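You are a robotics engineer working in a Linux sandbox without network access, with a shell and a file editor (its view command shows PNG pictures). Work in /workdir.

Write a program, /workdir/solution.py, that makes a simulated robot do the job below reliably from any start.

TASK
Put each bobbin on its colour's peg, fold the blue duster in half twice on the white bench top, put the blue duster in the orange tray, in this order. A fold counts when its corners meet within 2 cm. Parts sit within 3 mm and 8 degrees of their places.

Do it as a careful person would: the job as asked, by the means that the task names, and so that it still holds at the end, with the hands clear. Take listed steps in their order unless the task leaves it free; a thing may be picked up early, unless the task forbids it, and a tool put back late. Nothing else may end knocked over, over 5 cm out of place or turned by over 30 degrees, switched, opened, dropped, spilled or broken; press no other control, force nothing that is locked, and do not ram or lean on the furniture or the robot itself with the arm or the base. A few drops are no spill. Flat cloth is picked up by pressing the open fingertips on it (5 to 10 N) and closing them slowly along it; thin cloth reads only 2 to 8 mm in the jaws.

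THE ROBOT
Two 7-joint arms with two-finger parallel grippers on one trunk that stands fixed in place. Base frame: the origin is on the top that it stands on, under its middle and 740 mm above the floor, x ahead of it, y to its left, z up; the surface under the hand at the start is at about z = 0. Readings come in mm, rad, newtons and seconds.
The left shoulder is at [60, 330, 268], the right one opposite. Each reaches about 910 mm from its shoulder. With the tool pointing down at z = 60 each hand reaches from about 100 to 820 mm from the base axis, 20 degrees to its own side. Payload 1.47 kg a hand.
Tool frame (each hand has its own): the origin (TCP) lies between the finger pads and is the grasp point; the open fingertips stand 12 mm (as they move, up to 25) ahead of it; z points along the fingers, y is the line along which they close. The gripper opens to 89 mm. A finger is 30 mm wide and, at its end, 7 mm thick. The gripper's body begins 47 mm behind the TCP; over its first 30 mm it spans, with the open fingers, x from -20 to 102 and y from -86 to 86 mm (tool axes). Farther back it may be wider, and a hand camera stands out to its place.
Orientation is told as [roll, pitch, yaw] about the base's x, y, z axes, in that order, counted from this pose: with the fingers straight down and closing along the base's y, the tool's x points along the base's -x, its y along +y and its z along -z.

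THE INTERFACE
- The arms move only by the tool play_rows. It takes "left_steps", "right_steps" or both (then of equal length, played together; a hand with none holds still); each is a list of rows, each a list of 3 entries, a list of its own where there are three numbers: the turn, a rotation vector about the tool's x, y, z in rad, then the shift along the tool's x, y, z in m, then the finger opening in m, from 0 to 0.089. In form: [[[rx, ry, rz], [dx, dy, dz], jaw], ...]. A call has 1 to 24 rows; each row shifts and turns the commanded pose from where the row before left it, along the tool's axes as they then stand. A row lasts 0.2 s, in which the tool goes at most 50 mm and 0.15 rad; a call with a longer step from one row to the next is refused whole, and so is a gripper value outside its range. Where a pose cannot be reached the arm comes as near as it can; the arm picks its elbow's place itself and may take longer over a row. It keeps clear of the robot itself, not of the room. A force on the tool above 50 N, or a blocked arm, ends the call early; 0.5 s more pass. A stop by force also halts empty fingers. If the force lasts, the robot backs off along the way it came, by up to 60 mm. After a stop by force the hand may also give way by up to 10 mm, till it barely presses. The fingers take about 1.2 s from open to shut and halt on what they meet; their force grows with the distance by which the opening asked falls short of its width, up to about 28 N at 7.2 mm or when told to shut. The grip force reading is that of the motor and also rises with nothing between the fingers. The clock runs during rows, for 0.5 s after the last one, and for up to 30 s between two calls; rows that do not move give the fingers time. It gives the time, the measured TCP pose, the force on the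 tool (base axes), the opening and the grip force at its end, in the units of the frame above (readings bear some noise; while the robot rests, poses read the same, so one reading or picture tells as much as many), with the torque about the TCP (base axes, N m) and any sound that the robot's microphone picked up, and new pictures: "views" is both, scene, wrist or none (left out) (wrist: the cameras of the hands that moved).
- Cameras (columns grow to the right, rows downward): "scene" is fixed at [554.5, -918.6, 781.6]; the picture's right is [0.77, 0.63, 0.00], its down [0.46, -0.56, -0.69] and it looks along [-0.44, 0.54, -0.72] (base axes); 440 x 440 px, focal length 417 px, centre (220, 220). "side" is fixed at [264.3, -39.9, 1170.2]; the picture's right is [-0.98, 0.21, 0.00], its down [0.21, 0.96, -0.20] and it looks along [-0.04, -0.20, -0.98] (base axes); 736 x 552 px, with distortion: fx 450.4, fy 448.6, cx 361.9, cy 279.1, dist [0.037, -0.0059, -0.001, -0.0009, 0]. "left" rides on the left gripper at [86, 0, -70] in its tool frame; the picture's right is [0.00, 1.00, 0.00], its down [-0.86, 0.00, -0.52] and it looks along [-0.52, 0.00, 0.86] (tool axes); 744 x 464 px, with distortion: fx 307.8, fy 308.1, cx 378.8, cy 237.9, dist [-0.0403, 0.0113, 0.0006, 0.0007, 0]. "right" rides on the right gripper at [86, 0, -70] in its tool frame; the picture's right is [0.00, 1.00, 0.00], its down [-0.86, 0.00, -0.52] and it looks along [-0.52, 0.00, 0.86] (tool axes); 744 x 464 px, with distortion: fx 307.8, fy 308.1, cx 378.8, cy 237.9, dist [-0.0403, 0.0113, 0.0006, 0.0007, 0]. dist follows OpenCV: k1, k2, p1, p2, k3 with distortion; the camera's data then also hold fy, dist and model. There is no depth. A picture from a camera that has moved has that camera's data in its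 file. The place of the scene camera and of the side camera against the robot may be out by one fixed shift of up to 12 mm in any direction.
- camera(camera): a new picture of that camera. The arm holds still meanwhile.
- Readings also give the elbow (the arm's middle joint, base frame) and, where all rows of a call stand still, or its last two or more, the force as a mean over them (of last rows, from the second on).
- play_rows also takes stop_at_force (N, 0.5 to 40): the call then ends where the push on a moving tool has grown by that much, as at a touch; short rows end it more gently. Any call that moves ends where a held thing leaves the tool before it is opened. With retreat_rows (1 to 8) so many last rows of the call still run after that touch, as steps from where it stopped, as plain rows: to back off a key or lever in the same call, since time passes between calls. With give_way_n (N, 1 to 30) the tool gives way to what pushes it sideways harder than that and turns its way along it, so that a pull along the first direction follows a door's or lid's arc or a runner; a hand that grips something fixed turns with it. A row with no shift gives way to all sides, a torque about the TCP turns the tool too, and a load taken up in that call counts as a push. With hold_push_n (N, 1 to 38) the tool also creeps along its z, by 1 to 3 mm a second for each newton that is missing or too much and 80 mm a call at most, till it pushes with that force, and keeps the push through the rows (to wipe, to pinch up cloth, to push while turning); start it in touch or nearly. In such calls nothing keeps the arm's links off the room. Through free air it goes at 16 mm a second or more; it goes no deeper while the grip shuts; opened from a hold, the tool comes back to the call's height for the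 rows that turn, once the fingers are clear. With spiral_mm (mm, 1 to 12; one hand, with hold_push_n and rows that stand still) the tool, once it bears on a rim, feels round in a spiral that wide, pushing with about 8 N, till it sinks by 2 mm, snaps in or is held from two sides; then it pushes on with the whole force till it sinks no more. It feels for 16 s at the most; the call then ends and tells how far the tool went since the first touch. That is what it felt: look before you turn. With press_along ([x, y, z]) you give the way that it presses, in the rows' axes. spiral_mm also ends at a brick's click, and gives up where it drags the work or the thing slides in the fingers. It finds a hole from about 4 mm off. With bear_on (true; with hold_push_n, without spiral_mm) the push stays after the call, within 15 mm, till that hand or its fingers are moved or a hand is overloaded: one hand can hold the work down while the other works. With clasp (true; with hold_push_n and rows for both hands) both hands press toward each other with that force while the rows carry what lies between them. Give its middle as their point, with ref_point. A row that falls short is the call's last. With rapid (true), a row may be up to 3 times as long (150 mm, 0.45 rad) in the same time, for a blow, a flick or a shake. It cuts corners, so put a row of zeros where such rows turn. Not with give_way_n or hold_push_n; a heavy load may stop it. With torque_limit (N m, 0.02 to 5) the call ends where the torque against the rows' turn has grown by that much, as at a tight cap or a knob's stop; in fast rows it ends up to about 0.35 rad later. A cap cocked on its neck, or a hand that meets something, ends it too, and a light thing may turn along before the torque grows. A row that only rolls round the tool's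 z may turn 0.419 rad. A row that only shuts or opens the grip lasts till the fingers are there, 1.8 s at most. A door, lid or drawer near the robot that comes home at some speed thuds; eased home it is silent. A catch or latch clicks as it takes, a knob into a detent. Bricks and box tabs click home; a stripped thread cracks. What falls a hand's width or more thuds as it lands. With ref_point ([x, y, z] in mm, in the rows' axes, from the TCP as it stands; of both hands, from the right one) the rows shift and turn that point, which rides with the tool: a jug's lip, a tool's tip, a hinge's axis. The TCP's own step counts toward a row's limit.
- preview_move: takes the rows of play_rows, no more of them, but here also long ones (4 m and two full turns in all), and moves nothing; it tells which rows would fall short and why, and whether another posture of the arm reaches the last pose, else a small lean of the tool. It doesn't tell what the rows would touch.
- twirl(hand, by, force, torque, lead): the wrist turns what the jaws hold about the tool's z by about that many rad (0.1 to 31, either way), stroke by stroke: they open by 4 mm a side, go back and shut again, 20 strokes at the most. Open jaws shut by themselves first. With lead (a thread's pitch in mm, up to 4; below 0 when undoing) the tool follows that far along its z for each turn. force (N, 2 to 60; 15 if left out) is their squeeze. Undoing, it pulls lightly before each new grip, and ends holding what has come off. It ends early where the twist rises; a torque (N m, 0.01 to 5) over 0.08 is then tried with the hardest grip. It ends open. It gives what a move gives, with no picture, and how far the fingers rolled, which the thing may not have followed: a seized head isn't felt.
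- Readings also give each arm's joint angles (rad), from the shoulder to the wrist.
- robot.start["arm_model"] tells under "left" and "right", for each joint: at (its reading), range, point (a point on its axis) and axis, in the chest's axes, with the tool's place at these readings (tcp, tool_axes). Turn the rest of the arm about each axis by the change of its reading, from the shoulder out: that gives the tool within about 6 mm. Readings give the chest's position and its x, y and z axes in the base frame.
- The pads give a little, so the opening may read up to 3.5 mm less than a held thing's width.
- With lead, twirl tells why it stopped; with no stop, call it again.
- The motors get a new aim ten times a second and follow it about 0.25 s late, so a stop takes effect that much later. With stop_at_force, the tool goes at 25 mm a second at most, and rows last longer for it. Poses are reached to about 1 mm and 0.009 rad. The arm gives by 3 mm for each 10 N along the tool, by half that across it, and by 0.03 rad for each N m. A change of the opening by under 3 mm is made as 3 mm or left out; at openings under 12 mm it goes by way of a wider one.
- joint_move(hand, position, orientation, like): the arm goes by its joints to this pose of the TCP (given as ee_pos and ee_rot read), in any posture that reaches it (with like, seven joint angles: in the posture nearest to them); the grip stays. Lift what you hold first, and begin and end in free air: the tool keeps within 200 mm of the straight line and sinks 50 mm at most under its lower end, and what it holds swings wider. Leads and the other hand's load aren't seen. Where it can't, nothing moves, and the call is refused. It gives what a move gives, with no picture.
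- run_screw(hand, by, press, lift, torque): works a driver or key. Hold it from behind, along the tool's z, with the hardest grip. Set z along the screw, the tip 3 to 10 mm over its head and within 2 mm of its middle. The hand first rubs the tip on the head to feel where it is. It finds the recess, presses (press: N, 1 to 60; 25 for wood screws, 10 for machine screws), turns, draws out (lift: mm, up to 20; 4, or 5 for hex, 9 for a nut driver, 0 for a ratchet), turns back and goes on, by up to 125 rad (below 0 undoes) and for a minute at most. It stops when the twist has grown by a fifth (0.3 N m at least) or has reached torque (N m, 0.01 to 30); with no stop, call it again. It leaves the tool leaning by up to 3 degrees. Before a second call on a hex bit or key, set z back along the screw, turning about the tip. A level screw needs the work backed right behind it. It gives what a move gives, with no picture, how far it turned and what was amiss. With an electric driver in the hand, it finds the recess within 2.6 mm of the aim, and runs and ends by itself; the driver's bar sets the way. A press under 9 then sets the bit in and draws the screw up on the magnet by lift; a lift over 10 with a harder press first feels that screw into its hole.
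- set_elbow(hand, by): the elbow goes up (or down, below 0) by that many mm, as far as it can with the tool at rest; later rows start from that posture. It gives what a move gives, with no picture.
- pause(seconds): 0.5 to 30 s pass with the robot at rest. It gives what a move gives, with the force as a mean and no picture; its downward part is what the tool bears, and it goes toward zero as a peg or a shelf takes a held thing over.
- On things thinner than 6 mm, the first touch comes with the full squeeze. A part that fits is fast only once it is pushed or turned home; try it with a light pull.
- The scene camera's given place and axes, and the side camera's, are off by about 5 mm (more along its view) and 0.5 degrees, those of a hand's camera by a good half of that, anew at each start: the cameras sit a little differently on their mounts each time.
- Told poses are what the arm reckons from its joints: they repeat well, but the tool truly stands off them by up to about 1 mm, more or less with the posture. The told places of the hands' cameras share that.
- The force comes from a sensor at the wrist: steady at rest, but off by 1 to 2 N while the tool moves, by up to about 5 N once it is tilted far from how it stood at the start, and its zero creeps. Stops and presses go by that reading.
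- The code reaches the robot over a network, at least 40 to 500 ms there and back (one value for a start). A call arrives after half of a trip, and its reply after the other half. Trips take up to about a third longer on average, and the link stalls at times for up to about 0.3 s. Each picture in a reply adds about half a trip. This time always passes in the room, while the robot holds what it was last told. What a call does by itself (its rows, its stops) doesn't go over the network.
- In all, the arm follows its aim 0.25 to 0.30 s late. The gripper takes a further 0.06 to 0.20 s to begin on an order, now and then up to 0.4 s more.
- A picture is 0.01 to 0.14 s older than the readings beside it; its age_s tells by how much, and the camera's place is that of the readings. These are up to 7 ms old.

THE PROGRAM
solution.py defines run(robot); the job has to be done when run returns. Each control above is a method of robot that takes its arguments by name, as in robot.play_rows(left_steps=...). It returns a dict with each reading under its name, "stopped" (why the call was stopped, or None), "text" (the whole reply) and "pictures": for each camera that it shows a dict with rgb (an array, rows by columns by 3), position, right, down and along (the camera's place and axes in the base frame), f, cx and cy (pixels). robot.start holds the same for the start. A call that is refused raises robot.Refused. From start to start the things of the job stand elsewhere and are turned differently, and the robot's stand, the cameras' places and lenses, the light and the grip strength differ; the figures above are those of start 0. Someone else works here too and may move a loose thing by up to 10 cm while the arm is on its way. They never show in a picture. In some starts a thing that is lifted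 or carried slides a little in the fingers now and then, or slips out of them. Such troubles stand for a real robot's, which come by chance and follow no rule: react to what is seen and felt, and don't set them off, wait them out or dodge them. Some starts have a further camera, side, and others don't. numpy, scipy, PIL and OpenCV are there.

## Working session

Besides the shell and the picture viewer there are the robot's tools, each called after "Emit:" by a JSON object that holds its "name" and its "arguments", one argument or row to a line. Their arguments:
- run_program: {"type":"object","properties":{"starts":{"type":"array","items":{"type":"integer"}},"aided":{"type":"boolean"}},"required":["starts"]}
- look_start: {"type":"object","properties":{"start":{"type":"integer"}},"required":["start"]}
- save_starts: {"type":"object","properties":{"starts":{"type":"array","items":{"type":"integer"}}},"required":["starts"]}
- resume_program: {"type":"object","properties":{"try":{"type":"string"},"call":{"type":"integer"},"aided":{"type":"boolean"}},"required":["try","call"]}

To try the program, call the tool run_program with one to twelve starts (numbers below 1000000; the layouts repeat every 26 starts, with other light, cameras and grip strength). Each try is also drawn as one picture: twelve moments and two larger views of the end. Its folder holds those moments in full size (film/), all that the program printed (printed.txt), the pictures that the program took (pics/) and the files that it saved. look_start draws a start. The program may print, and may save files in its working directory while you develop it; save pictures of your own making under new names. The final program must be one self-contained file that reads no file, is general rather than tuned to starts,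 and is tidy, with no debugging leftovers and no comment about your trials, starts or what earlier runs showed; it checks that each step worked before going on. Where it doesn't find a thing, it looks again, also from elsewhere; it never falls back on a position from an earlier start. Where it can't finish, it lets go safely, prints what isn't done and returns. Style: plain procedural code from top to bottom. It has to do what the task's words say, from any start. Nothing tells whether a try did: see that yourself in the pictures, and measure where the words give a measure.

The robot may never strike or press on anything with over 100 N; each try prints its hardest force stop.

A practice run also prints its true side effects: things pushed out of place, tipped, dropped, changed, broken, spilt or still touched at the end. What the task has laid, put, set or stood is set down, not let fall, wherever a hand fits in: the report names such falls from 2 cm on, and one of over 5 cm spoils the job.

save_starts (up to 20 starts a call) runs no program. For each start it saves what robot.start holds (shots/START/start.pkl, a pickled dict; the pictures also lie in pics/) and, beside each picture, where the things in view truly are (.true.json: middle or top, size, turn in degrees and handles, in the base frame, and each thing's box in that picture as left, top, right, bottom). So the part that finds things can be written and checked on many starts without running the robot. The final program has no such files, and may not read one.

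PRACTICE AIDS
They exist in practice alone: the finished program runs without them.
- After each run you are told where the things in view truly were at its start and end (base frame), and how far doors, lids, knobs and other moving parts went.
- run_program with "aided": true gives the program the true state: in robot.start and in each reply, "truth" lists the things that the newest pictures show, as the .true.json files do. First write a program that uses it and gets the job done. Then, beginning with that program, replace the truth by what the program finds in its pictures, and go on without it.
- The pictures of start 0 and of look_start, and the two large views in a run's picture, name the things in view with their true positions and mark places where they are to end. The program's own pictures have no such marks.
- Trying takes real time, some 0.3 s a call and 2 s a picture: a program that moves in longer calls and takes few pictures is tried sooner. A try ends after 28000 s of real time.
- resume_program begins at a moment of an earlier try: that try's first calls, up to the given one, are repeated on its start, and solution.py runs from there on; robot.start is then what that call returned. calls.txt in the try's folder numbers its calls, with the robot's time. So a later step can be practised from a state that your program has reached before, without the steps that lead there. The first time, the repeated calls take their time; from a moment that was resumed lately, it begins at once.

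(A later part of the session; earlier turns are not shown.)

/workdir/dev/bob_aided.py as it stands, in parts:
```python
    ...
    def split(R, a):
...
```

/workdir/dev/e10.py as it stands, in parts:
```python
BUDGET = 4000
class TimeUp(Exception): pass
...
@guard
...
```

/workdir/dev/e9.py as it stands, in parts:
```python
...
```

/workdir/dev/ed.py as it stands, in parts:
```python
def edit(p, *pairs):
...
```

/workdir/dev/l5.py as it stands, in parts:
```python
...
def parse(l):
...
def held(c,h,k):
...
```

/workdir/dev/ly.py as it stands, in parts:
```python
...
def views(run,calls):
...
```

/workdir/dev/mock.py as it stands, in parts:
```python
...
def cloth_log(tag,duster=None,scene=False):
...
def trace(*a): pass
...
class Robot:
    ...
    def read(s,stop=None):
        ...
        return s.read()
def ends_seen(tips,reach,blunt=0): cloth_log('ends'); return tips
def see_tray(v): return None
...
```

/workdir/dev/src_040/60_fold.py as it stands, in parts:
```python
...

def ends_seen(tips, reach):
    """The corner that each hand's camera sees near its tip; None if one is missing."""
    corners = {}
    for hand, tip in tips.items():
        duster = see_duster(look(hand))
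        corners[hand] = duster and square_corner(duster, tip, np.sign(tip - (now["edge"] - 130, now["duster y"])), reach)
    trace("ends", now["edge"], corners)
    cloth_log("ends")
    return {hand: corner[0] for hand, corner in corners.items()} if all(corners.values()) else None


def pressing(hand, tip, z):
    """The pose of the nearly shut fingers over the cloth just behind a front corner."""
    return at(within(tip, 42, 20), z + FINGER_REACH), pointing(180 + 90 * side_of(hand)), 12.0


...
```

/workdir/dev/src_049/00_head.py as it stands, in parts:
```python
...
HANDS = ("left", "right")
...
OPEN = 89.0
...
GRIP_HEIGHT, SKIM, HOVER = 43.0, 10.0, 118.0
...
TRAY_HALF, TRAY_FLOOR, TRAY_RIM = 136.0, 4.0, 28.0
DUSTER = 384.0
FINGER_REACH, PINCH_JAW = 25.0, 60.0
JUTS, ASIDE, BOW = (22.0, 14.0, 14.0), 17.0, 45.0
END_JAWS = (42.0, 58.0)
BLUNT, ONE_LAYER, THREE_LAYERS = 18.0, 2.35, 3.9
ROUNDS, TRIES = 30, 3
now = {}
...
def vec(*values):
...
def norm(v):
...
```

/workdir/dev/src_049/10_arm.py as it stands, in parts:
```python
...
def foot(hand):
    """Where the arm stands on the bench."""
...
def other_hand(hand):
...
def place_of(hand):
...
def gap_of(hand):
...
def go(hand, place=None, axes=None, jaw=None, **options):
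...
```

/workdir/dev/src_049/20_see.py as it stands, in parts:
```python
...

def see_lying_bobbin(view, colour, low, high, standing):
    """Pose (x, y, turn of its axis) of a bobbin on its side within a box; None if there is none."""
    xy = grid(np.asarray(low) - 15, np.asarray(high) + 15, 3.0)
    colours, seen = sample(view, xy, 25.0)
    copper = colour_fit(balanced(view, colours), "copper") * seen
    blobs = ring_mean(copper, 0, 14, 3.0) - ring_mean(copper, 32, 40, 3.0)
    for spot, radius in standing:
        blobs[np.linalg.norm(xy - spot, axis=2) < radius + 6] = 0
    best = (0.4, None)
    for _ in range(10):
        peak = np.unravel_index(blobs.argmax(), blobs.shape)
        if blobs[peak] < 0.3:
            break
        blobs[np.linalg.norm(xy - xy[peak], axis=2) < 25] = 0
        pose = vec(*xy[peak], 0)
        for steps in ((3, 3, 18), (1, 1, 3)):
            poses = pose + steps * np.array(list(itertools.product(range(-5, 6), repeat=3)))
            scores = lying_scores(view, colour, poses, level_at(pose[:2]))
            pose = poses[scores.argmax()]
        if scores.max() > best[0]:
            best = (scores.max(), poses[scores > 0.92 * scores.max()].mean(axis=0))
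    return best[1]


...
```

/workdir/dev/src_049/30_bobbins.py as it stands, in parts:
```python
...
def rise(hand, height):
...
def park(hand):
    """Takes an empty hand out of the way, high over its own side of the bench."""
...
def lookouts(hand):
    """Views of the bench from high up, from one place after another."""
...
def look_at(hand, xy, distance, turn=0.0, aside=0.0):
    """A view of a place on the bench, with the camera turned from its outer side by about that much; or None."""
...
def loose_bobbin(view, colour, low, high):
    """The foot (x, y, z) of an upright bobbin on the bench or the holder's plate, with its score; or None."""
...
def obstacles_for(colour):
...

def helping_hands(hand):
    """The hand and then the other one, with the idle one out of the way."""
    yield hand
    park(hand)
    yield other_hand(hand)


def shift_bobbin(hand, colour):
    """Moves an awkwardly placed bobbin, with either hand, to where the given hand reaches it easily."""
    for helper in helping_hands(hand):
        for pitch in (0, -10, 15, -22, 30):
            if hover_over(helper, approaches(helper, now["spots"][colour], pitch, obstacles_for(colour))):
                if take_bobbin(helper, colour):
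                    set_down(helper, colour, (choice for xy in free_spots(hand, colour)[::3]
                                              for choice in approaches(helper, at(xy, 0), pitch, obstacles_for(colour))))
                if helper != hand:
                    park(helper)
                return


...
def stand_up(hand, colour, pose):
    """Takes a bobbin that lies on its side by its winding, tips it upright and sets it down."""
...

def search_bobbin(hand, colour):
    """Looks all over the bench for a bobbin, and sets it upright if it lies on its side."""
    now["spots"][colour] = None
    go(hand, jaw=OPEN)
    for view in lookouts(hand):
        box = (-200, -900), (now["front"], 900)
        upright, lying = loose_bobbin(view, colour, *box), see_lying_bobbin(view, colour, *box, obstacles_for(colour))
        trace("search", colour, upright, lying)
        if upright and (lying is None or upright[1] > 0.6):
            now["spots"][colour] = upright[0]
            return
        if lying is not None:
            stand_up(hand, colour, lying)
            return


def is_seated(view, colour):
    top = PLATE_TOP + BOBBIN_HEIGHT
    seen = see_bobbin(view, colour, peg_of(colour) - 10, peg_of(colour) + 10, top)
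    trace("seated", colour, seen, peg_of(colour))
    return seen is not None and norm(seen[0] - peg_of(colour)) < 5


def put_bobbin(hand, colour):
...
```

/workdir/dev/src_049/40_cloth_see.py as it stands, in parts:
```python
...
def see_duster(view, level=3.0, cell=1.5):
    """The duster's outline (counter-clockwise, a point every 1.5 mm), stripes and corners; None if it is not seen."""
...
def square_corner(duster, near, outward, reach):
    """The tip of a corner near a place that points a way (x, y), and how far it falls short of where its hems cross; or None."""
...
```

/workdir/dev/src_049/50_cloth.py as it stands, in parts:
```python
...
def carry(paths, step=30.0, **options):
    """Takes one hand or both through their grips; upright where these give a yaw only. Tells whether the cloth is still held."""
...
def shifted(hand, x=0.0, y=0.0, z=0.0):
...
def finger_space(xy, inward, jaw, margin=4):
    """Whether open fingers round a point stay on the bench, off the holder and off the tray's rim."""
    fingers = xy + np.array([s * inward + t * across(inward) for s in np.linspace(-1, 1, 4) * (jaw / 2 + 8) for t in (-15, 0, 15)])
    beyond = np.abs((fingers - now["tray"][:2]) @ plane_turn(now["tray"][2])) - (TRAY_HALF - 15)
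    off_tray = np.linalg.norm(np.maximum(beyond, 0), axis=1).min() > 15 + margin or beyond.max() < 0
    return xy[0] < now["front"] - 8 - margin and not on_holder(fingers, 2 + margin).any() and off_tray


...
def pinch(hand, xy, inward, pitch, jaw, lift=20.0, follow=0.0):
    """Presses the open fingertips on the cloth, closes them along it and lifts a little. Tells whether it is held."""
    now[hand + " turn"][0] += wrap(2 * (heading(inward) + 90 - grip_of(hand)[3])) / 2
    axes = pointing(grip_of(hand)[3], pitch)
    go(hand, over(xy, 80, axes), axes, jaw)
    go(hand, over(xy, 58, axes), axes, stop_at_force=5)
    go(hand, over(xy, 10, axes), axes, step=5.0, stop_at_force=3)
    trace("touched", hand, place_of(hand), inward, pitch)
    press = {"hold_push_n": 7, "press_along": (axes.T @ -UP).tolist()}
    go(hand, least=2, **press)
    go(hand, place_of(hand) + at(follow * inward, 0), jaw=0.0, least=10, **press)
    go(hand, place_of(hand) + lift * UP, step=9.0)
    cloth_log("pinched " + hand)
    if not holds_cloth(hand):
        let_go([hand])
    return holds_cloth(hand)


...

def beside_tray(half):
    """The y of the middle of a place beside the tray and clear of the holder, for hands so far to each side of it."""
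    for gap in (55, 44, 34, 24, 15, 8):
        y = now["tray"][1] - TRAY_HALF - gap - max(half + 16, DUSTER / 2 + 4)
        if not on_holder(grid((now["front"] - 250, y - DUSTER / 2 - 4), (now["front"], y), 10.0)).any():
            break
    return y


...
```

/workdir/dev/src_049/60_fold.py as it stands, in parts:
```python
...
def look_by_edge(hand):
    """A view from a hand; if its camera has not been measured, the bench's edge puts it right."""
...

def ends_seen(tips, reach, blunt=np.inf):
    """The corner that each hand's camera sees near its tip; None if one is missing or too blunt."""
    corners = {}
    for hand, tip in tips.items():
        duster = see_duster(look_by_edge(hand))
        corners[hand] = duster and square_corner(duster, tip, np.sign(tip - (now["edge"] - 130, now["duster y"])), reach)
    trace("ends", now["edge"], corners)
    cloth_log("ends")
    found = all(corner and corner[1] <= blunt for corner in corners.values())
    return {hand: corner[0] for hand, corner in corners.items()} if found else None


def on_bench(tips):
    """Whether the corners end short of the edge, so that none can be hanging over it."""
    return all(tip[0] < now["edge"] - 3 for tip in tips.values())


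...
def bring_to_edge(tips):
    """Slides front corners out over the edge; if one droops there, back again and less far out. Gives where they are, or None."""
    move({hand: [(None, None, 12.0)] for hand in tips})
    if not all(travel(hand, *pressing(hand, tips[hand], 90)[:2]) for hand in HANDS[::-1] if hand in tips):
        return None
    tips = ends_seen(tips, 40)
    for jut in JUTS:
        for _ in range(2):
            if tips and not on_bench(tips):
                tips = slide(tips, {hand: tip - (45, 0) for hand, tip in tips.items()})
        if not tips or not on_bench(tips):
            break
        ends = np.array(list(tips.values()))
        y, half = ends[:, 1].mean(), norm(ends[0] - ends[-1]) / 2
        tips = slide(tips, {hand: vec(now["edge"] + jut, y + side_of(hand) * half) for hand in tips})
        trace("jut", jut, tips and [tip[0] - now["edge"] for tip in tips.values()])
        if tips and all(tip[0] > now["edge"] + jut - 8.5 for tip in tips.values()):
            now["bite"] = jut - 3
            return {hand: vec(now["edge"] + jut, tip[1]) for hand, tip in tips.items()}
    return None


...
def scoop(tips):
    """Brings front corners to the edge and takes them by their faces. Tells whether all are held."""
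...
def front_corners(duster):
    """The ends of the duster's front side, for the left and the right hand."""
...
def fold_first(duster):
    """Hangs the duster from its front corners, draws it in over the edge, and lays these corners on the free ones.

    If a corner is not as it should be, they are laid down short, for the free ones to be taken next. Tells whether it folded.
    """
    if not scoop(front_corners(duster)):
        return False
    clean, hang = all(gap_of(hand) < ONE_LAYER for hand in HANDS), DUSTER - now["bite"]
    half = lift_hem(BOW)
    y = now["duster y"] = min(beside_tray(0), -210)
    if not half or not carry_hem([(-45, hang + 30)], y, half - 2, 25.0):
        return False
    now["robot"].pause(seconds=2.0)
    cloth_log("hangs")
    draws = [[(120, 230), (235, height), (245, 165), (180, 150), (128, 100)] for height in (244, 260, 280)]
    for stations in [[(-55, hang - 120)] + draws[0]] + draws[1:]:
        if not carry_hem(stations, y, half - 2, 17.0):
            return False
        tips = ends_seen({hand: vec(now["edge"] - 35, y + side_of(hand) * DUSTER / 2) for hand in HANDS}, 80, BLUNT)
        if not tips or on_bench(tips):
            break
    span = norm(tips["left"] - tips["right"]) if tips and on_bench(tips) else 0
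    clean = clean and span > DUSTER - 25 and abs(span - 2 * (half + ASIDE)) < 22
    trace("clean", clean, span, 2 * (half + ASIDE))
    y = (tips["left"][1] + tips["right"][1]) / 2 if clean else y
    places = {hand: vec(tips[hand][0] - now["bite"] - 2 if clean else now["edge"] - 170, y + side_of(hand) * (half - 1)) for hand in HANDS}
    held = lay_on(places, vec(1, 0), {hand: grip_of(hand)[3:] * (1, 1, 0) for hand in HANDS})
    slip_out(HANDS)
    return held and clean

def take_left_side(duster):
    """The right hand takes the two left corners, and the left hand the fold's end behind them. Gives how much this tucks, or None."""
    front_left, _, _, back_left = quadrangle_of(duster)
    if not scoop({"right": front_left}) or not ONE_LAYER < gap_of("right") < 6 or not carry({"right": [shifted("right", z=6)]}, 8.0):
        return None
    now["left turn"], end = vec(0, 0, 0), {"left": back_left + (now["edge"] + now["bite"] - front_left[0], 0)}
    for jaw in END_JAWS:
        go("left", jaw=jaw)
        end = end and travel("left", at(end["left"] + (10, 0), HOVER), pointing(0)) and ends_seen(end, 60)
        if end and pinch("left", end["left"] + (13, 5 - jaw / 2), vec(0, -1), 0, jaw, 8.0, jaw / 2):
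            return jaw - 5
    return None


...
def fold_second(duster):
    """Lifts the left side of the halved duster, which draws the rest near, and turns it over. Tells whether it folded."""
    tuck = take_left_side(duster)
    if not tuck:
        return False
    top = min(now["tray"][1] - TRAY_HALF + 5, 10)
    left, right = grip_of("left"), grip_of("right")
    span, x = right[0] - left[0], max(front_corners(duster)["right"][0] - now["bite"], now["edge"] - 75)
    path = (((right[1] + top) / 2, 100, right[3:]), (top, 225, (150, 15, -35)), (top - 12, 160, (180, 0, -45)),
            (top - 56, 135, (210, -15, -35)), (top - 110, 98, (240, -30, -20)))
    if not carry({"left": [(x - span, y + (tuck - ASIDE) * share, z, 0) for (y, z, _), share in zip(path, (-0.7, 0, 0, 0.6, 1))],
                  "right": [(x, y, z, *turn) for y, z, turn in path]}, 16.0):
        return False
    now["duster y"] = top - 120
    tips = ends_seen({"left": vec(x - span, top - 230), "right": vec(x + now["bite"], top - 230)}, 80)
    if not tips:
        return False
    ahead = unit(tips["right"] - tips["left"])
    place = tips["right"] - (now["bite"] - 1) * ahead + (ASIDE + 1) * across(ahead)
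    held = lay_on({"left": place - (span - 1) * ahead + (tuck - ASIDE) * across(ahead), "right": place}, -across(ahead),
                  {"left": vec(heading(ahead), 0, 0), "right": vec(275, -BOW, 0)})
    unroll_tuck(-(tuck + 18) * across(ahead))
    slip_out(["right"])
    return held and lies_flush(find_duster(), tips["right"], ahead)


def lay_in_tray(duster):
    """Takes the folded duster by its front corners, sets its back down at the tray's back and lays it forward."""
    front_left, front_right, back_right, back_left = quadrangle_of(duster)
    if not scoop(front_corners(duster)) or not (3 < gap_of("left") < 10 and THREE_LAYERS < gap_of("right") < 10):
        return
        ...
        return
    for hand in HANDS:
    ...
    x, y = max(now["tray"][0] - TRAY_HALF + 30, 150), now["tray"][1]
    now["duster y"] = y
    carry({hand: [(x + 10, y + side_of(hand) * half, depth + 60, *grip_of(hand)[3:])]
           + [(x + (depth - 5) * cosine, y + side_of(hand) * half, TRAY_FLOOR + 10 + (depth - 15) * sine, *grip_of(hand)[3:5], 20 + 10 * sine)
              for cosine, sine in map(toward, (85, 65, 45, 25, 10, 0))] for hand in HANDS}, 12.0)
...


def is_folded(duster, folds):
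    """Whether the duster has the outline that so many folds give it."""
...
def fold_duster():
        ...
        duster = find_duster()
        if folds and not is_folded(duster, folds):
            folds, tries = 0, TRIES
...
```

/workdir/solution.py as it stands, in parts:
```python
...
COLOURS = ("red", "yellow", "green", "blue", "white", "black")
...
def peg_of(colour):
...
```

```bash
cd /workdir && grep -n "clean\|ends" runs/049_start151/log.txt | grep -v cloth | tail -4 | cut -c1-150; grep -n "clean\|ends" runs/049_start153/log.txt | grep -v cloth | tail -12 | cut -c1-150; grep -h "touched" runs/049*/log.txt | awk '{gsub(/[\[\]]/," "); print $6}' | sort -n | awk '{a[NR]=$1} END{print NR,a[1],a[int(NR/2)],a[int(NR*.9)],a[int(NR*.95)]; for(i=NR-12;i<=NR;i++) printf "%s ",a[i]}'; grep -h "outline 1" runs/049*/log.txt | sed 's/.*))//'
```

```text
251:[1013|2805|c601] ends 461.82 {left: ([ 453.6 -126.6], 4.38), right: ([ 434.1 -511. ], 1.72)}
253:[1024|2828|c609] ends 461.82 {left: ([ 476.3 -125.3], 10.56), right: ([ 482.  -510.5], -1.41)}
258:[1060|2917|c624] ends 461.82 {left: ([454.3 -78.1], 8.62), right: ([ 424.8 -443.1], 23.86)}
260:[1060|2919|c625] clean False 0 384.95
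128:[489|1167|c290] ends 508.21 {left: ([354.5  27.1], 3.15)}
132:[508|1283|c304] ends 508.21 {left: ([354.4  -0.5], 12.63)}
214:[1013|2978|c543] ends 508.02 {left: ([469.7 -25.4], -3.38), right: ([ 482.1 -391.1], 3.72)}
216:[1023|3003|c551] ends 508.02 {left: ([496.3 -25.3], 0.12), right: None}
224:[1061|3046|c575] ends 508.53 {left: ([498.6 -24.6], -1.43), right: ([ 482.7 -397.4], 4.57)}
226:[1070|3068|c583] ends 508.53 {left: ([503.1 -28. ], -0.01), right: None}
234:[1108|3110|c607] ends 508.39 {left: ([504.9 -26.7], 0.16), right: ([ 482.3 -398.5], 4.25)}
236:[1119|3139|c615] ends 508.39 {left: ([519.6 -16.5], -4.87), right: ([ 521.3 -401.1], -2.43)}
239:[1130|3163|c623] ends 508.39 {left: ([499.6 -14.7], 5.28), right: ([ 484.  -402.1], 3.33)}
241:[1141|3185|c631] ends 508.39 {left: ([517.3 -13.4], -1.46), right: ([ 518.9 -400. ], -1.22)}
246:[1178|3280|c647] ends 508.39 {left: ([511. -58.], 20.89), right: ([ 494.1 -421.5], 4.41)}
248:[1178|3282|c648] clean False 0 386.13
150 22.2 23.5 27.5 29.5
28.7 29. 29.1 29.3 29.5 32.1 32.5 33.9 37.8 44. 44.1 49.5 49.7  [10.2 -2.7 17.6 -9.6] 1.06
 [-1.8  0.6 12.5 -2.4] 1.05
 [-193.5    1.  -189.     5.5] 1.06
 [ 5.  -0.3 13.  -1.7] 1.03
 [ 2.4 -0.5 14.7 -3.2] 1.03
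 [-3.9 -4.8 13.2 -1.8] 1.05
 [12.1 -6.4 14.4 -7.9] 1.06
 [-3.4 -4.1 11.4  0.5] 1.04
 [ -2.4  -3.5 -54.6 -19.8] 1.10
 [ 3.6  0.  11.   0.7] 1.04
 [ 3.7  3.8 17.8 -5.1] 1.04
 [-190.2   -9.2 -191.3    8.7] 1.07
 [ 1.3 -3.2 16.8 -1.3] 1.04
 [-10.4  -0.9 -40.3 -14.1] 1.07
```

```bash
cd /workdir && grep -h "bobbin green\|take green" runs/040_start126/log.txt | head -8 | cut -c1-120; python3 dev/pk.py 049_start151 623 624; cp v/a.png v/b1.png; python3 dev/pk.py 049_start153 646 647; cp v/a.png v/b2.png; python3 dev/pk.py 049_start150 374 375;  cp v/a.png v/b3.png; python3 -c "
import cv2,numpy as np
cv2.imwrite('v/a.png',np.vstack([cv2.imread(f'v/b{i}.png') for i in (1,2,3)]))"; grep "c62[5-6]\]" runs/049_start151/log.txt | cut -c1-170;  grep "c64[89]\]" runs/049_start153/log.txt | cut -c1-170
```

```text
[28|59|c18] bobbin green [ 170.1 -372.     0. ] pitch None
[79|119|c54] take green [ 170.1 -372.     0. ] ([ 172.  -364.1    0. ], 0.92)
[81|123|c56] take green [ 172.  -364.1    0. ] ([ 172.6 -363.8    0. ], 0.88)
[107|161|c70] bobbin green [ 325.8 -374.9    0. ] pitch 0
[109|165|c73] take green [ 325.8 -374.9    0. ] ([ 328.6 -378.7    0. ], 0.89)
[111|168|c75] take green [ 328.6 -378.7    0. ] ([ 328.7 -378.5    0. ], 0.94)
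[1060|2919|c625]    cloth ends ((444, -76, 12), (416, -442, 21), (331, -449, 125), (332, -78, 114)) 0.54 top 125 l=[334, -89, 100]/1.5 r=[333, -435, 101]/2.0
[1060|2919|c625] clean False 0 384.95
[1178|3282|c648]    cloth ends ((497, -419, 1), (509, -46, 2), (377, -19, 107), (380, -393, 120)) 0.56 top 120 l=[382, -36, 100]/2.0 r=[381, -383, 101]/2.0
[1178|3282|c648] clean False 0 386.13
```

View /workdir/v/a.png

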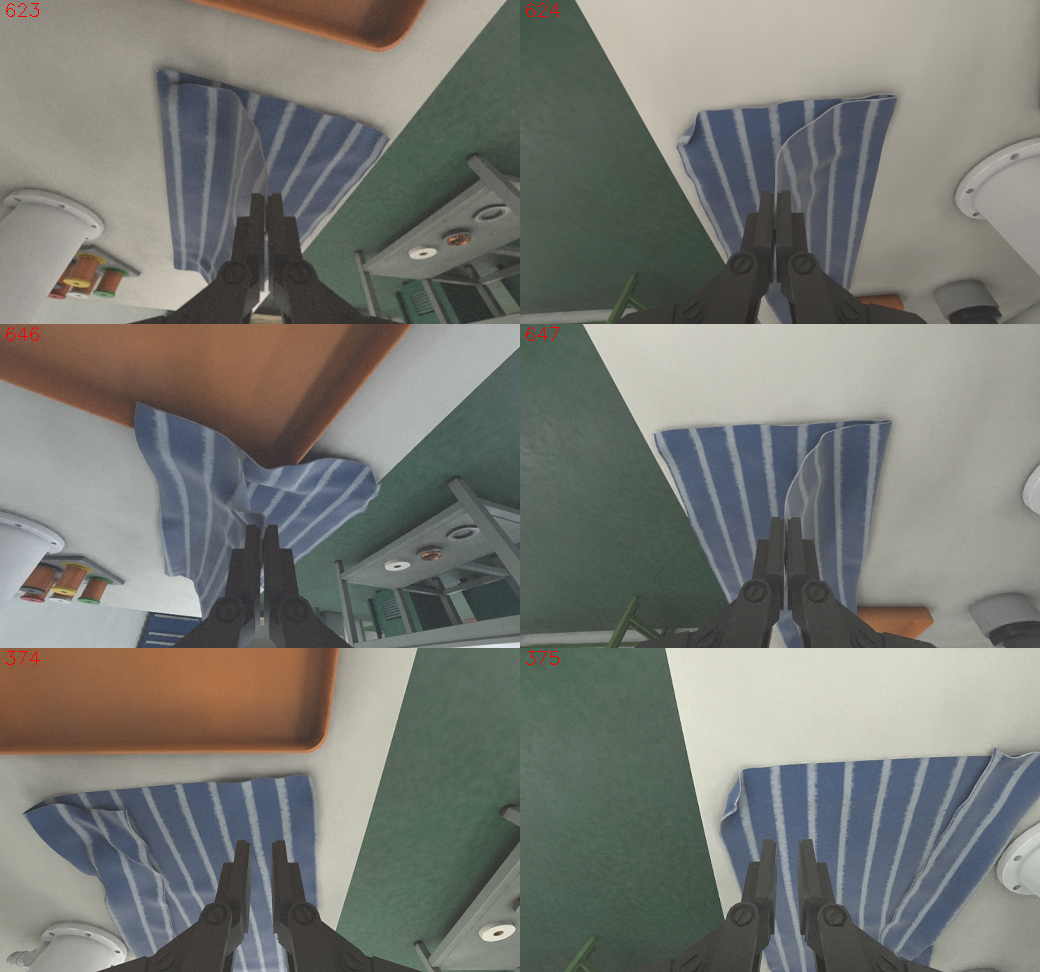

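```bash
cd /workdir && SC=0.55 COLS=5 python3 dev/sv.py 049 130:210,309,438 131:267,357 133:211 150:293,662 151:791 154:472,751,829 153:224 136:263 155:275
```

```text
(no output)
```

View /workdir/v/a.png

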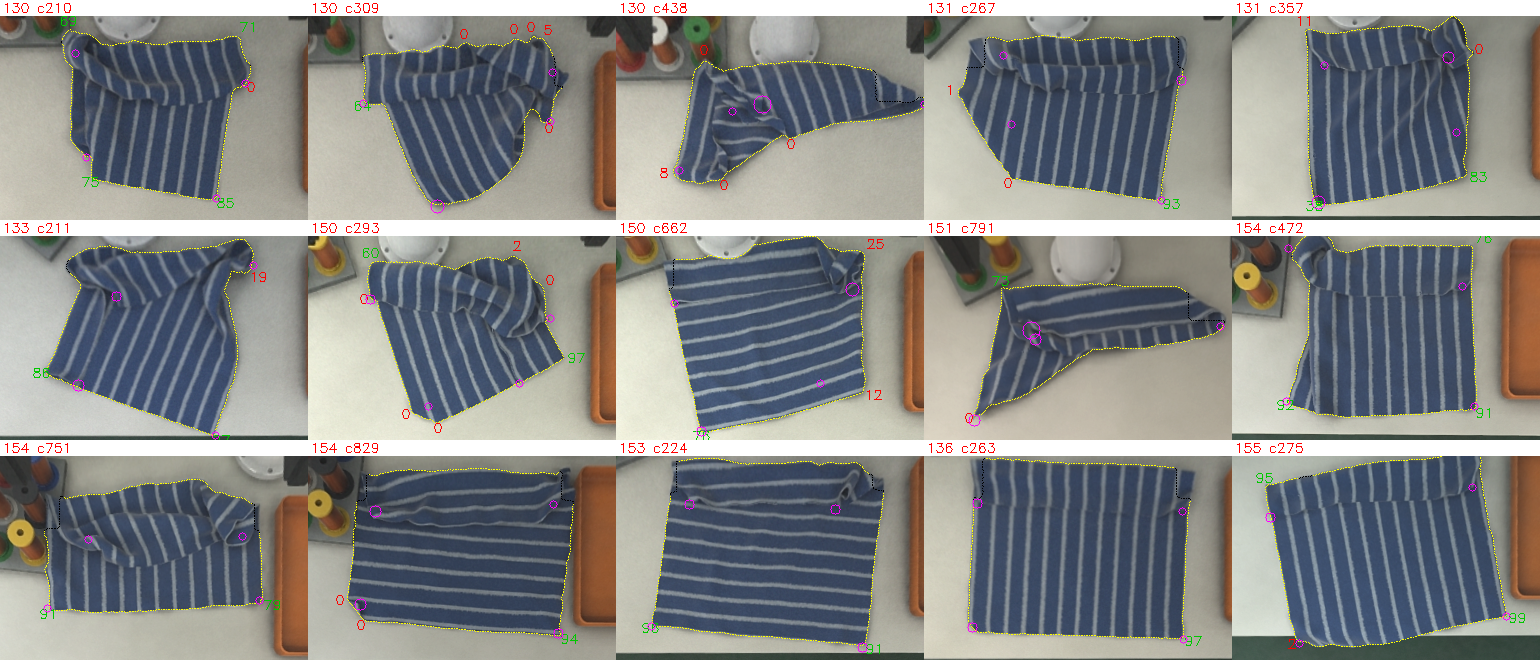

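```bash
cd /workdir && for s in 133 136 151 154; do grep -h -A0 "cloth scooped\|cloth in tray\|cloth left\|cloth survey\|cloth over" runs/049_start$s/log.txt | grep -B2 -A2 "in tray" | sed 's/ top [0-9]*//; s/   cloth//' | cut -c1-170; done; grep -h "in tray" runs/042*/log.txt -A5 | grep "in tray\|cloth left" | sed 's/ top [0-9]*//; s/   cloth//' | cut -c1-170
```

```text
--
[992|2768|c507]  over tray ((175, 34, 256), (172, 32, 259), (172, 30, 255), (173, 29, 255)) 0.07 l=[168, 198, 235]/4.7 r=[168, 45, 235]/5.1
[1001|2802|c510]  in tray ((339, 33, 36), (335, 32, 40), (336, 30, 35), (336, 28, 34)) 0.21 l=[329, 199, 16]/4.7 r=[330, 46, 18]/6.6
[1007|2824|c514]  left ((381, 38, 5), (361, 39, 21), (371, 34, 8), (373, 32, 6)) 0.26 l=[348, 298, 137]/29.6 r=[348, -53, 138]/30.0
--
--
[688|1840|c429]  over tray ((220, 80, 256), (219, 81, 261), (223, 96, 271), (222, 93, 270)) 0.08 l=[215, 255, 242]/5.9 r=[215, 97, 242]/4.4
[697|1894|c432]  in tray ((389, 80, 29), (389, 81, 34), (396, 96, 45), (394, 93, 43)) 0.21 l=[382, 255, 14]/5.9 r=[384, 97, 17]/4.4
[703|1920|c436]  left ((435, 92, 5), (436, 90, 13), (442, 101, 16), (427, 99, 23)) 0.26 l=[397, 364, 138]/30.0 r=[403, -3, 136]/29.6
--
--
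--
[1258|3570|c774]  over tray ((222, 83, 255), (221, 94, 252), (220, 92, 253), (222, 87, 251)) 0.09 l=[214, 257, 229]/5.5 r=[215, 92, 229]/4.4
[1265|3622|c777]  in tray ((382, 81, 40), (381, 93, 37), (380, 91, 38), (381, 85, 36)) 0.24 l=[369, 258, 15]/5.5 r=[371, 91, 15]/4.4
[1270|3644|c781]  left ((403, 79, 5), (398, 90, 9), (397, 89, 11), (404, 85, 5)) 0.26 l=[384, 367, 138]/30.3 r=[390, -7, 138]/30.0
--
--
[654|1558|c410]  over tray ((174, 35, 254), (173, 34, 258), (173, 38, 258), (173, 31, 255)) 0.08 l=[167, 202, 234]/6.8 r=[167, 47, 234]/4.4
[661|1602|c413]  in tray ((333, 35, 36), (332, 34, 40), (333, 39, 40), (332, 32, 36)) 0.22 l=[326, 203, 16]/6.8 r=[325, 51, 18]/4.4
[667|1627|c417]  left ((379, 37, 5), (369, 39, 19), (372, 38, 9), (375, 34, 7)) 0.26 l=[345, 301, 137]/30.4 r=[345, -50, 138]/29.9
--
--
[609|1648|c356]  over tray ((218, 380, 239), (218, 383, 250), (218, 384, 251), (218, 382, 241)) 0.07 l=[215, 558, 232]/5.5 r=[216, 398, 232]/4.3
[617|1697|c359]  in tray ((375, 380, 23), (376, 381, 35), (377, 382, 36), (375, 382, 26)) 0.19 l=[377, 557, 18]/6.0 r=[374, 400, 22]/4.3
[623|1725|c363]  left ((422, 370, 5), (415, 380, 14), (417, 379, 7), (409, 371, 8)) 0.25 l=[390, 667, 139]/30.5 r=[374, 274, 135]/30.5
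--
[630|1449|c357]  in tray ((330, 47, 19), (333, 28, 41), (342, 52, 50), (340, 58, 38)) 0.20 l=[327, 205, 15]/7.6 r=[326, 46, 14]/6.8
[636|1472|c361]  left ((392, 54, 5), (363, 23, 19), (387, 48, 20), (388, 56, 22)) 0.26 l=[346, 303, 120]/30.4 r=[345, -54, 120]/30.4
[641|1544|c361]  in tray ((331, 49, 33), (327, 23, 39), (329, 24, 36), (332, 46, 39)) 0.22 l=[322, 209, 15]/8.1 r=[320, 41, 16]/4.3
[647|1570|c365]  left ((372, 51, 5), (365, 21, 9), (365, 21, 6), (375, 48, 10)) 0.27 l=[342, 307, 120]/29.4 r=[340, -57, 119]/29.4
[555|1300|c355]  in tray ((382, 191, 35), (381, 180, 41), (380, 180, 38), (382, 187, 38)) 0.23 l=[373, 351, 16]/6.4 r=[373, 196, 15]/4.4
[560|1322|c359]  left ((402, 191, 5), (403, 183, 17), (402, 180, 7), (404, 186, 6)) 0.25 l=[381, 464, 120]/30.0 r=[393, 96, 119]/29.6
[581|1477|c388]  in tray ((396, 98, 54), (387, 98, 30), (384, 100, 25), (393, 83, 49)) 0.21 l=[376, 255, 15]/6.5 r=[376, 96, 15]/6.8
[587|1498|c392]  left ((438, 110, 15), (433, 105, 8), (432, 107, 5), (431, 95, 11)) 0.24 l=[384, 368, 120]/29.9 r=[394, -2, 121]/30.4
[601|1387|c381]  in tray ((381, 92, 33), (378, 85, 37), (380, 84, 38), (382, 90, 38)) 0.22 l=[372, 253, 16]/5.6 r=[371, 98, 15]/4.4
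[606|1405|c385]  left ((399, 89, 5), (396, 87, 25), (399, 81, 9), (400, 86, 7)) 0.24 l=[379, 366, 118]/30.4 r=[392, -4, 118]/30.0
```

```bash
cd /workdir && cat > /tmp/e.py <<'EOF'
exec(open('dev/ed.py').read())
edit('src/00_head.py',
 ('JUTS, ASIDE, BOW = (22.0, 14.0, 14.0), 17.0, 45.0','JUTS, ASIDE, BOW = (22.0, 14.0, 24.0), 17.0, 45.0'),
 ('BLUNT, ONE_LAYER, THREE_LAYERS = 18.0, 2.35, 3.9','BLUNT, CURLED, ONE_LAYER, THREE_LAYERS = 18.0, 14.0, 2.35, 3.9'))
edit('src/20_see.py',
 ('def see_lying_bobbin(view, colour, low, high, standing):','def see_lying_bobbin(view, colour, low, high, standing, least=0.25):'),
 ('    best = (0.4, None)\n    for _ in range(10):','    best = (least, None)\n    for _ in range(10):'))
edit('src/30_bobbins.py',
 (('def search_bobbin(hand, colour):','def is_seated('),'''def search_bobbin(hand, colour):
    """Looks all over the bench for a bobbin, then closely at what may be it; sets it upright if it lies on its side."""
    now["spots"][colour], obstacles = None, obstacles_for(colour)
    go(hand, jaw=OPEN)
    for view in lookouts(hand):
        box = (-200, -900), (now["front"], 900)
        upright, lying = loose_bobbin(view, colour, *box), see_lying_bobbin(view, colour, *box, obstacles, 0.08)
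        hint = upright[0] if upright and (lying is None or upright[1] > 0.6) else lying
        trace("search", colour, upright, lying)
        if hint is None:
            continue
        view, box = look_at(hand, hint[:2], 200) or view, (hint[:2] - 110, hint[:2] + 110)
        upright, lying = loose_bobbin(view, colour, *box), see_lying_bobbin(view, colour, *box, obstacles)
        trace("closely", colour, upright, lying)
        if upright and upright[1] > (0.3 if lying is None else 0.6):
            now["spots"][colour] = upright[0]
            return
        if lying is not None:
            stand_up(hand, colour, lying)
            return


'''),
 ('''def helping_hands(hand):
    """The hand and then the other one, with the idle one out of the way."""
    yield hand
    park(hand)
    yield other_hand(hand)''','''def helping_hands(hand, xy):
    """The hand and then, if a place is not close to this one's arm, the other; the idle one is out of the way."""
    yield hand
    if norm(xy - foot(hand)) > 200:
        park(hand)
        yield other_hand(hand)'''),
 ('''    for helper in helping_hands(hand):
        for pitch in (0, -10, 15, -22, 30):''','''    for helper in helping_hands(hand, now["spots"][colour][:2]):
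        for pitch in (0, -10, 15, -22, -35, -42, 30):'''),
 ('''    for helper in helping_hands(hand):
        for pitch, flip in itertools.product((-8, 5, -16), (0, 180)):''','''    for helper in helping_hands(hand, pose[:2]):
        for pitch, flip in itertools.product((-8, 5, -16, -28), (0, 180)):'''))
edit('src/50_cloth.py',
 ('.min() > 15 + margin or beyond.max() < 0','.min() > 24 + margin or beyond.max() < -8'),
 ('''    """Presses the open fingertips on the cloth, closes them along it and lifts a little. Tells whether it is held."""''',
  '''    """Presses the open fingertips on the cloth, unless one lands on something higher, closes them and lifts a little. Tells whether it is held."""'''),
 ('''    press = {"hold_push_n": 7,''','''    if place_of(hand)[2] > FINGER_REACH + 15:
        rise(hand, HOVER)
        return False
    press = {"hold_push_n": 7,'''),
 ('''def beside_tray(half):''','''def beside_tray(half, widest=55):'''),
 ('''    for gap in (55, 44, 34, 24, 15, 8):''','''    for gap in range(widest, 5, -8):'''))
edit('src/60_fold.py',
 (('def ends_seen(','def on_bench('),'''def ends_seen(tips, reach):
    """The corner that each hand's camera sees near its tip, or None if one is missing. Notes whether one is curled."""
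    corners = {}
    for hand, tip in tips.items():
        duster = see_duster(look_by_edge(hand))
        corners[hand] = duster and square_corner(duster, tip, np.sign(tip - (now["edge"] - 130, now["duster y"])), reach)
    trace("ends", now["edge"], corners)
    cloth_log("ends")
    if not all(corners.values()):
        return None
    now["curled"] = any(short > CURLED for _, short in corners.values())
    return {hand: tip for hand, (tip, _) in corners.items()}


'''),
 ('''    """Slides front corners out over the edge; if one droops there, back again and less far out. Gives where they are, or None."""''',
  '''    """Slides front corners out over the edge, anew if one droops there. Gives where they are, or None; notes whether they lie well."""'''),
 ('''        ends = np.array(list(tips.values()))
''','''        ends, curled = np.array(list(tips.values())), now["curled"]
'''),
 ('''        if tips and all(tip[0] > now["edge"] + jut - 8.5 for tip in tips.values()):
            now["bite"] = jut - 3
''','''        level = tips and all(tip[0] > now["edge"] + jut - 8.5 for tip in tips.values())
        if level or (tips and jut == JUTS[-1]):
            now["bite"], now["well taken"] = jut - 3, level and not curled
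'''),
 ('''    clean, hang = all(gap_of(hand) < ONE_LAYER for hand in HANDS), DUSTER''','''    clean, hang = now["well taken"] and all(gap_of(hand) < ONE_LAYER for hand in HANDS), DUSTER'''),
 ('min(beside_tray(0), -210)','min(beside_tray(0, 87), -210)'),
 (', 80, BLUNT)',', 80)'),
 ('if tips and on_bench(tips) else 0','if tips and on_bench(tips) and not now["curled"] else 0'),
 ('''        if end and pinch("left", end["left"] + (13, 5 - jaw / 2), vec(0, -1), 0, jaw, 8.0, jaw / 2):
            return jaw - 5
''','''        spots = {tuck: end["left"] + (13, jaw / 2 - tuck) for tuck in jaw + vec(-5, 8, 20)} if end else {}
        tuck = next((tuck for tuck in spots if finger_space(spots[tuck], vec(0, -1), jaw)), None)
        if tuck and pinch("left", spots[tuck], vec(0, -1), 0, jaw, 8.0, jaw / 2):
            return tuck
'''),
 ('''max(front_corners(duster)["right"][0] - now["bite"], now["edge"] - 75)''','''np.clip(front_corners(duster)["right"][0] - now["bite"], now["edge"] - 75, now["edge"] - 52)'''),
 ('''    now["duster y"] = y
    carry(''','''    now["duster y"], reach = y, now["tray"][0] + TRAY_HALF - 54 - x
    carry('''),
 ('(x + (depth - 5) * cosine,','(x + reach * cosine,'),
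 ('if folds and not is_folded(duster, folds):','if folds and not (is_folded(duster, folds) and now["well taken"]):'))
s=open('dev/mock.py').read().replace("def ends_seen(tips,reach,blunt=0): cloth_log('ends');","def ends_seen(tips,reach): cloth_log('ends'); now['curled']=False;")
open('dev/mock.py','w').write(s)
EOF
python3 /tmp/e.py; python3 dev/mock.py 0 1 3 5 6 22 25 4 15 24
```

```text
layout 0 450.0 125.0 y -262.0
  fold1 True 52 [295. -45.   0.] [80. 45.  0.]
  fold2 False 23 [0. 0. 0.] [80. 45.  0.]
  tray None 52 [315. -45.  20.] [80. 45. 20.]
layout 1 450.0 125.0 y -262.0
  fold1 True 52 [295. -45.   0.] [80. 45.  0.]
  fold2 False 23 [0. 0. 0.] [80. 45.  0.]
  tray None 52 [315. -45.  20.] [80. 45. 20.]
layout 3 450.0 125.0 y -262.0
  fold1 True 52 [295. -45.   0.] [80. 45.  0.]
  fold2 False 23 [0. 0. 0.] [80. 45.  0.]
  tray None 52 [315. -45.  20.] [80. 45. 20.]
layout 5 500.0 175.0 y -212.0
  fold1 True 54 [305. -45.   0.] [80. 45.  0.]
    ends l 11 [343, -83, 44] r 8 [458, -4, 180]
    left l 9 [282, -177, 88]
  fold2 True 60 [0. 0. 0.] [275. -45.   0.]
  tray None 50 [295. -45.  20.] [80. 45. 20.]
layout 6 500.0 175.0 y -212.0
  fold1 True 54 [305. -45.   0.] [80. 45.  0.]
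    ends l 11 [343, -83, 44] r 8 [458, -4, 180]
    left l 9 [282, -177, 88]
  fold2 True 60 [0. 0. 0.] [275. -45.   0.]
  tray None 50 [295. -45.  20.] [80. 45. 20.]
layout 22 500.0 175.0 y -212.0
  fold1 True 54 [305. -45.   0.] [80. 45.  0.]
    ends l 11 [343, -83, 44] r 8 [458, -4, 180]
    left l 9 [282, -177, 88]
  fold2 True 60 [0. 0. 0.] [275. -45.   0.]
  tray None 50 [295. -45.  20.] [80. 45. 20.]
layout 25 500.0 175.0 y -212.0
  fold1 True 54 [305. -45.   0.] [80. 45.  0.]
    ends l 11 [343, -83, 44] r 8 [458, -4, 180]
    left l 9 [282, -177, 88]
  fold2 True 60 [0. 0. 0.] [275. -45.   0.]
  tray None 50 [295. -45.  20.] [80. 45. 20.]
layout 4 500.0 275.0 y -112.0
  fold1 True 53 [280. -45.   0.] [80. 45.  0.]
    left l 9 [282, -177, 88]
  fold2 True 58 [0. 0. 0.] [275. -45.   0.]
  tray None 52 [295. -45.  20.] [80. 45. 20.]
layout 15 500.0 375.0 y -12.0
  fold1 True 51 [280. -45.   0.] [80. 45.  0.]
    left l 9 [282, -177, 88]
  fold2 True 58 [0. 0. 0.] [275. -45.   0.]
  tray None 53 [295. -45.  20.] [80. 45. 20.]
layout 24 500.0 475.0 y 136.0
  fold1 True 56 [280. -45.   0.] [80. 45.  0.]
    left l 9 [282, -177, 88]
  fold2 True 58 [0. 0. 0.] [275. -45.   0.]
  tray None 54 [295. -45.  20.] [80. 45. 20.]
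```

```bash
cd /workdir && cat > /tmp/e.py <<'EOF'
exec(open('dev/ed.py').read())
edit('src/50_cloth.py',
 ('''def beside_tray(half, widest=55):''','''def beside_tray(half):'''),
 ('''    for gap in range(widest, 5, -8):''','''    for gap in range(63, 5, -8):'''))
edit('src/60_fold.py',
 ('min(beside_tray(0, 87), -210)','min(beside_tray(0), -210)'),
 ('''    if not scoop({"right": front_left}) or not ONE_LAYER < gap_of("right") < 6 or not carry({"right": [shifted("right", z=6)]}, 8.0):
        return None
    now["left turn"], end = vec(0, 0, 0), {"left": back_left + (now["edge"] + now["bite"] - front_left[0], 0)}
''','''    nearer = max(min(now["tray"][1] - TRAY_HALF - 70, -30) - front_left[1], 0)
    if not scoop({"right": front_left}) or not ONE_LAYER < gap_of("right") < 6 or not carry({"right": [shifted("right", 0, nearer, 6)]}, 8.0):
        return None
    now["left turn"], end = vec(0, 0, 0), {"left": back_left + (now["edge"] + now["bite"] - front_left[0], nearer)}
'''))
EOF
python3 /tmp/e.py; python3 dev/mock.py 0 5 4 24; sed -i 's/print(.  fold2.,fold_second(rect(FRONT-230,FRONT-40,y-192,y+192))/y+=float(os.environ.get("DY",0)); print("  fold2",fold_second(rect(FRONT-230,FRONT-40,y-192,y+192))/' dev/mock.py; DY=-40 python3 dev/mock.py 0 5 | grep -v "fold1\|tray"; DY=45 python3 dev/mock.py 0 5 | grep -v "fold1\|tray"
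```

```text
layout 0 450.0 125.0 y -270.0
  fold1 True 52 [295. -45.   0.] [80. 45.  0.]
    ends r 10 [408, -23, 180]
  fold2 True 58 [0. 0. 0.] [275. -45.   0.]
  tray None 50 [280. -45.  20.] [80. 45. 20.]
layout 5 500.0 175.0 y -220.0
  fold1 True 54 [305. -45.   0.] [80. 45.  0.]
    ends r 9 [458, 2, 180]
    left l 9 [282, -177, 88]
  fold2 True 60 [0. 0. 0.] [275. -45.   0.]
  tray None 50 [295. -45.  20.] [80. 45. 20.]
layout 4 500.0 275.0 y -120.0
  fold1 True 52 [280. -45.   0.] [80. 45.  0.]
    left l 9 [282, -177, 88]
  fold2 True 58 [0. 0. 0.] [275. -45.   0.]
  tray None 52 [295. -45.  20.] [80. 45. 20.]
layout 24 500.0 475.0 y 136.0
  fold1 True 56 [280. -45.   0.] [80. 45.  0.]
    left l 9 [282, -177, 88]
  fold2 True 58 [0. 0. 0.] [275. -45.   0.]
  tray None 54 [295. -45.  20.] [80. 45. 20.]
layout 0 450.0 125.0 y -270.0
    ends r 9 [408, -24, 180]
  fold2 True 59 [0. 0. 0.] [275. -45.   0.]
layout 5 500.0 175.0 y -220.0
    ends r 9 [458, 1, 180]
    left l 9 [282, -177, 88]
  fold2 True 61 [0. 0. 0.] [275. -45.   0.]
layout 0 450.0 125.0 y -270.0
    ends r 10 [408, -12, 180]
  fold2 True 58 [0. 0. 0.] [275. -45.   0.]
layout 5 500.0 175.0 y -220.0
    left l 9 [282, -177, 88]
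  fold2 True 59 [0. 0. 0.] [275. -45.   0.]
```

```bash
cd /workdir && sed -i 's/BUDGET = 4000/BUDGET = 3500/' dev/e10.py && cat > dev/names.py <<'EOF'
import ast,builtins,re
src=open('/workdir/solution.py').read()
t=ast.parse(src)
defined=set(dir(builtins))
for n in ast.walk(t):
    if isinstance(n,(ast.FunctionDef,ast.ClassDef)): defined.add(n.name)
    if isinstance(n,ast.Name) and isinstance(n.ctx,ast.Store): defined.add(n.id)
    if isinstance(n,ast.arg): defined.add(n.arg)
    if isinstance(n,ast.alias): defined.add((n.asname or n.name).split('.')[0])
    if isinstance(n,ast.ExceptHandler) and n.name: defined.add(n.name)
used={n.id for n in ast.walk(t) if isinstance(n,ast.Name) and isinstance(n.ctx,ast.Load)}
print('undefined',used-defined,'unused',defined-used-set(dir(builtins)))
EOF
python3 build.py final; python3 dev/names.py; python3 build.py dev/e9.py dev/e10.py; cp -r src dev/src_050; python3 - <<'EOF'
exec(open('/workdir/dev/ly.py').read().split("if __name__")[0])
now.update(front=503.,holder=vec(37,-172,177),colours=['red','white','green','blue','black','yellow'])
ob=[(vec(451,-149),20.5),(vec(372,-434),20.5),(vec(464,-497),20.5),(vec(350,-173),20.5)]+[(peg_of(c),20.5 if c=='black' else 5) for c in COLOURS]
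for c,view in views('/workdir/runs/049_start145',(67,69,72,74,77)):
    box=(-200,-900),(503,900)
    print(c,loose_bobbin(view,'blue',*box),see_lying_bobbin(view,'blue',*box,ob,0.08))
EOF
```

```text
1832 lines
undefined set() unused {'_', 'run'}
1980 lines
67 (array([ 290.83, -272.95,    0.  ]), np.float64(0.12759441416710615)) None
69 None None
72 None [ 270.75 -230.5   -71.25]
74 (array([ 260.67, -189.67,    0.  ]), np.float64(0.1708947407702605)) None
77 None [ 269.  -230.   -70.5]
```

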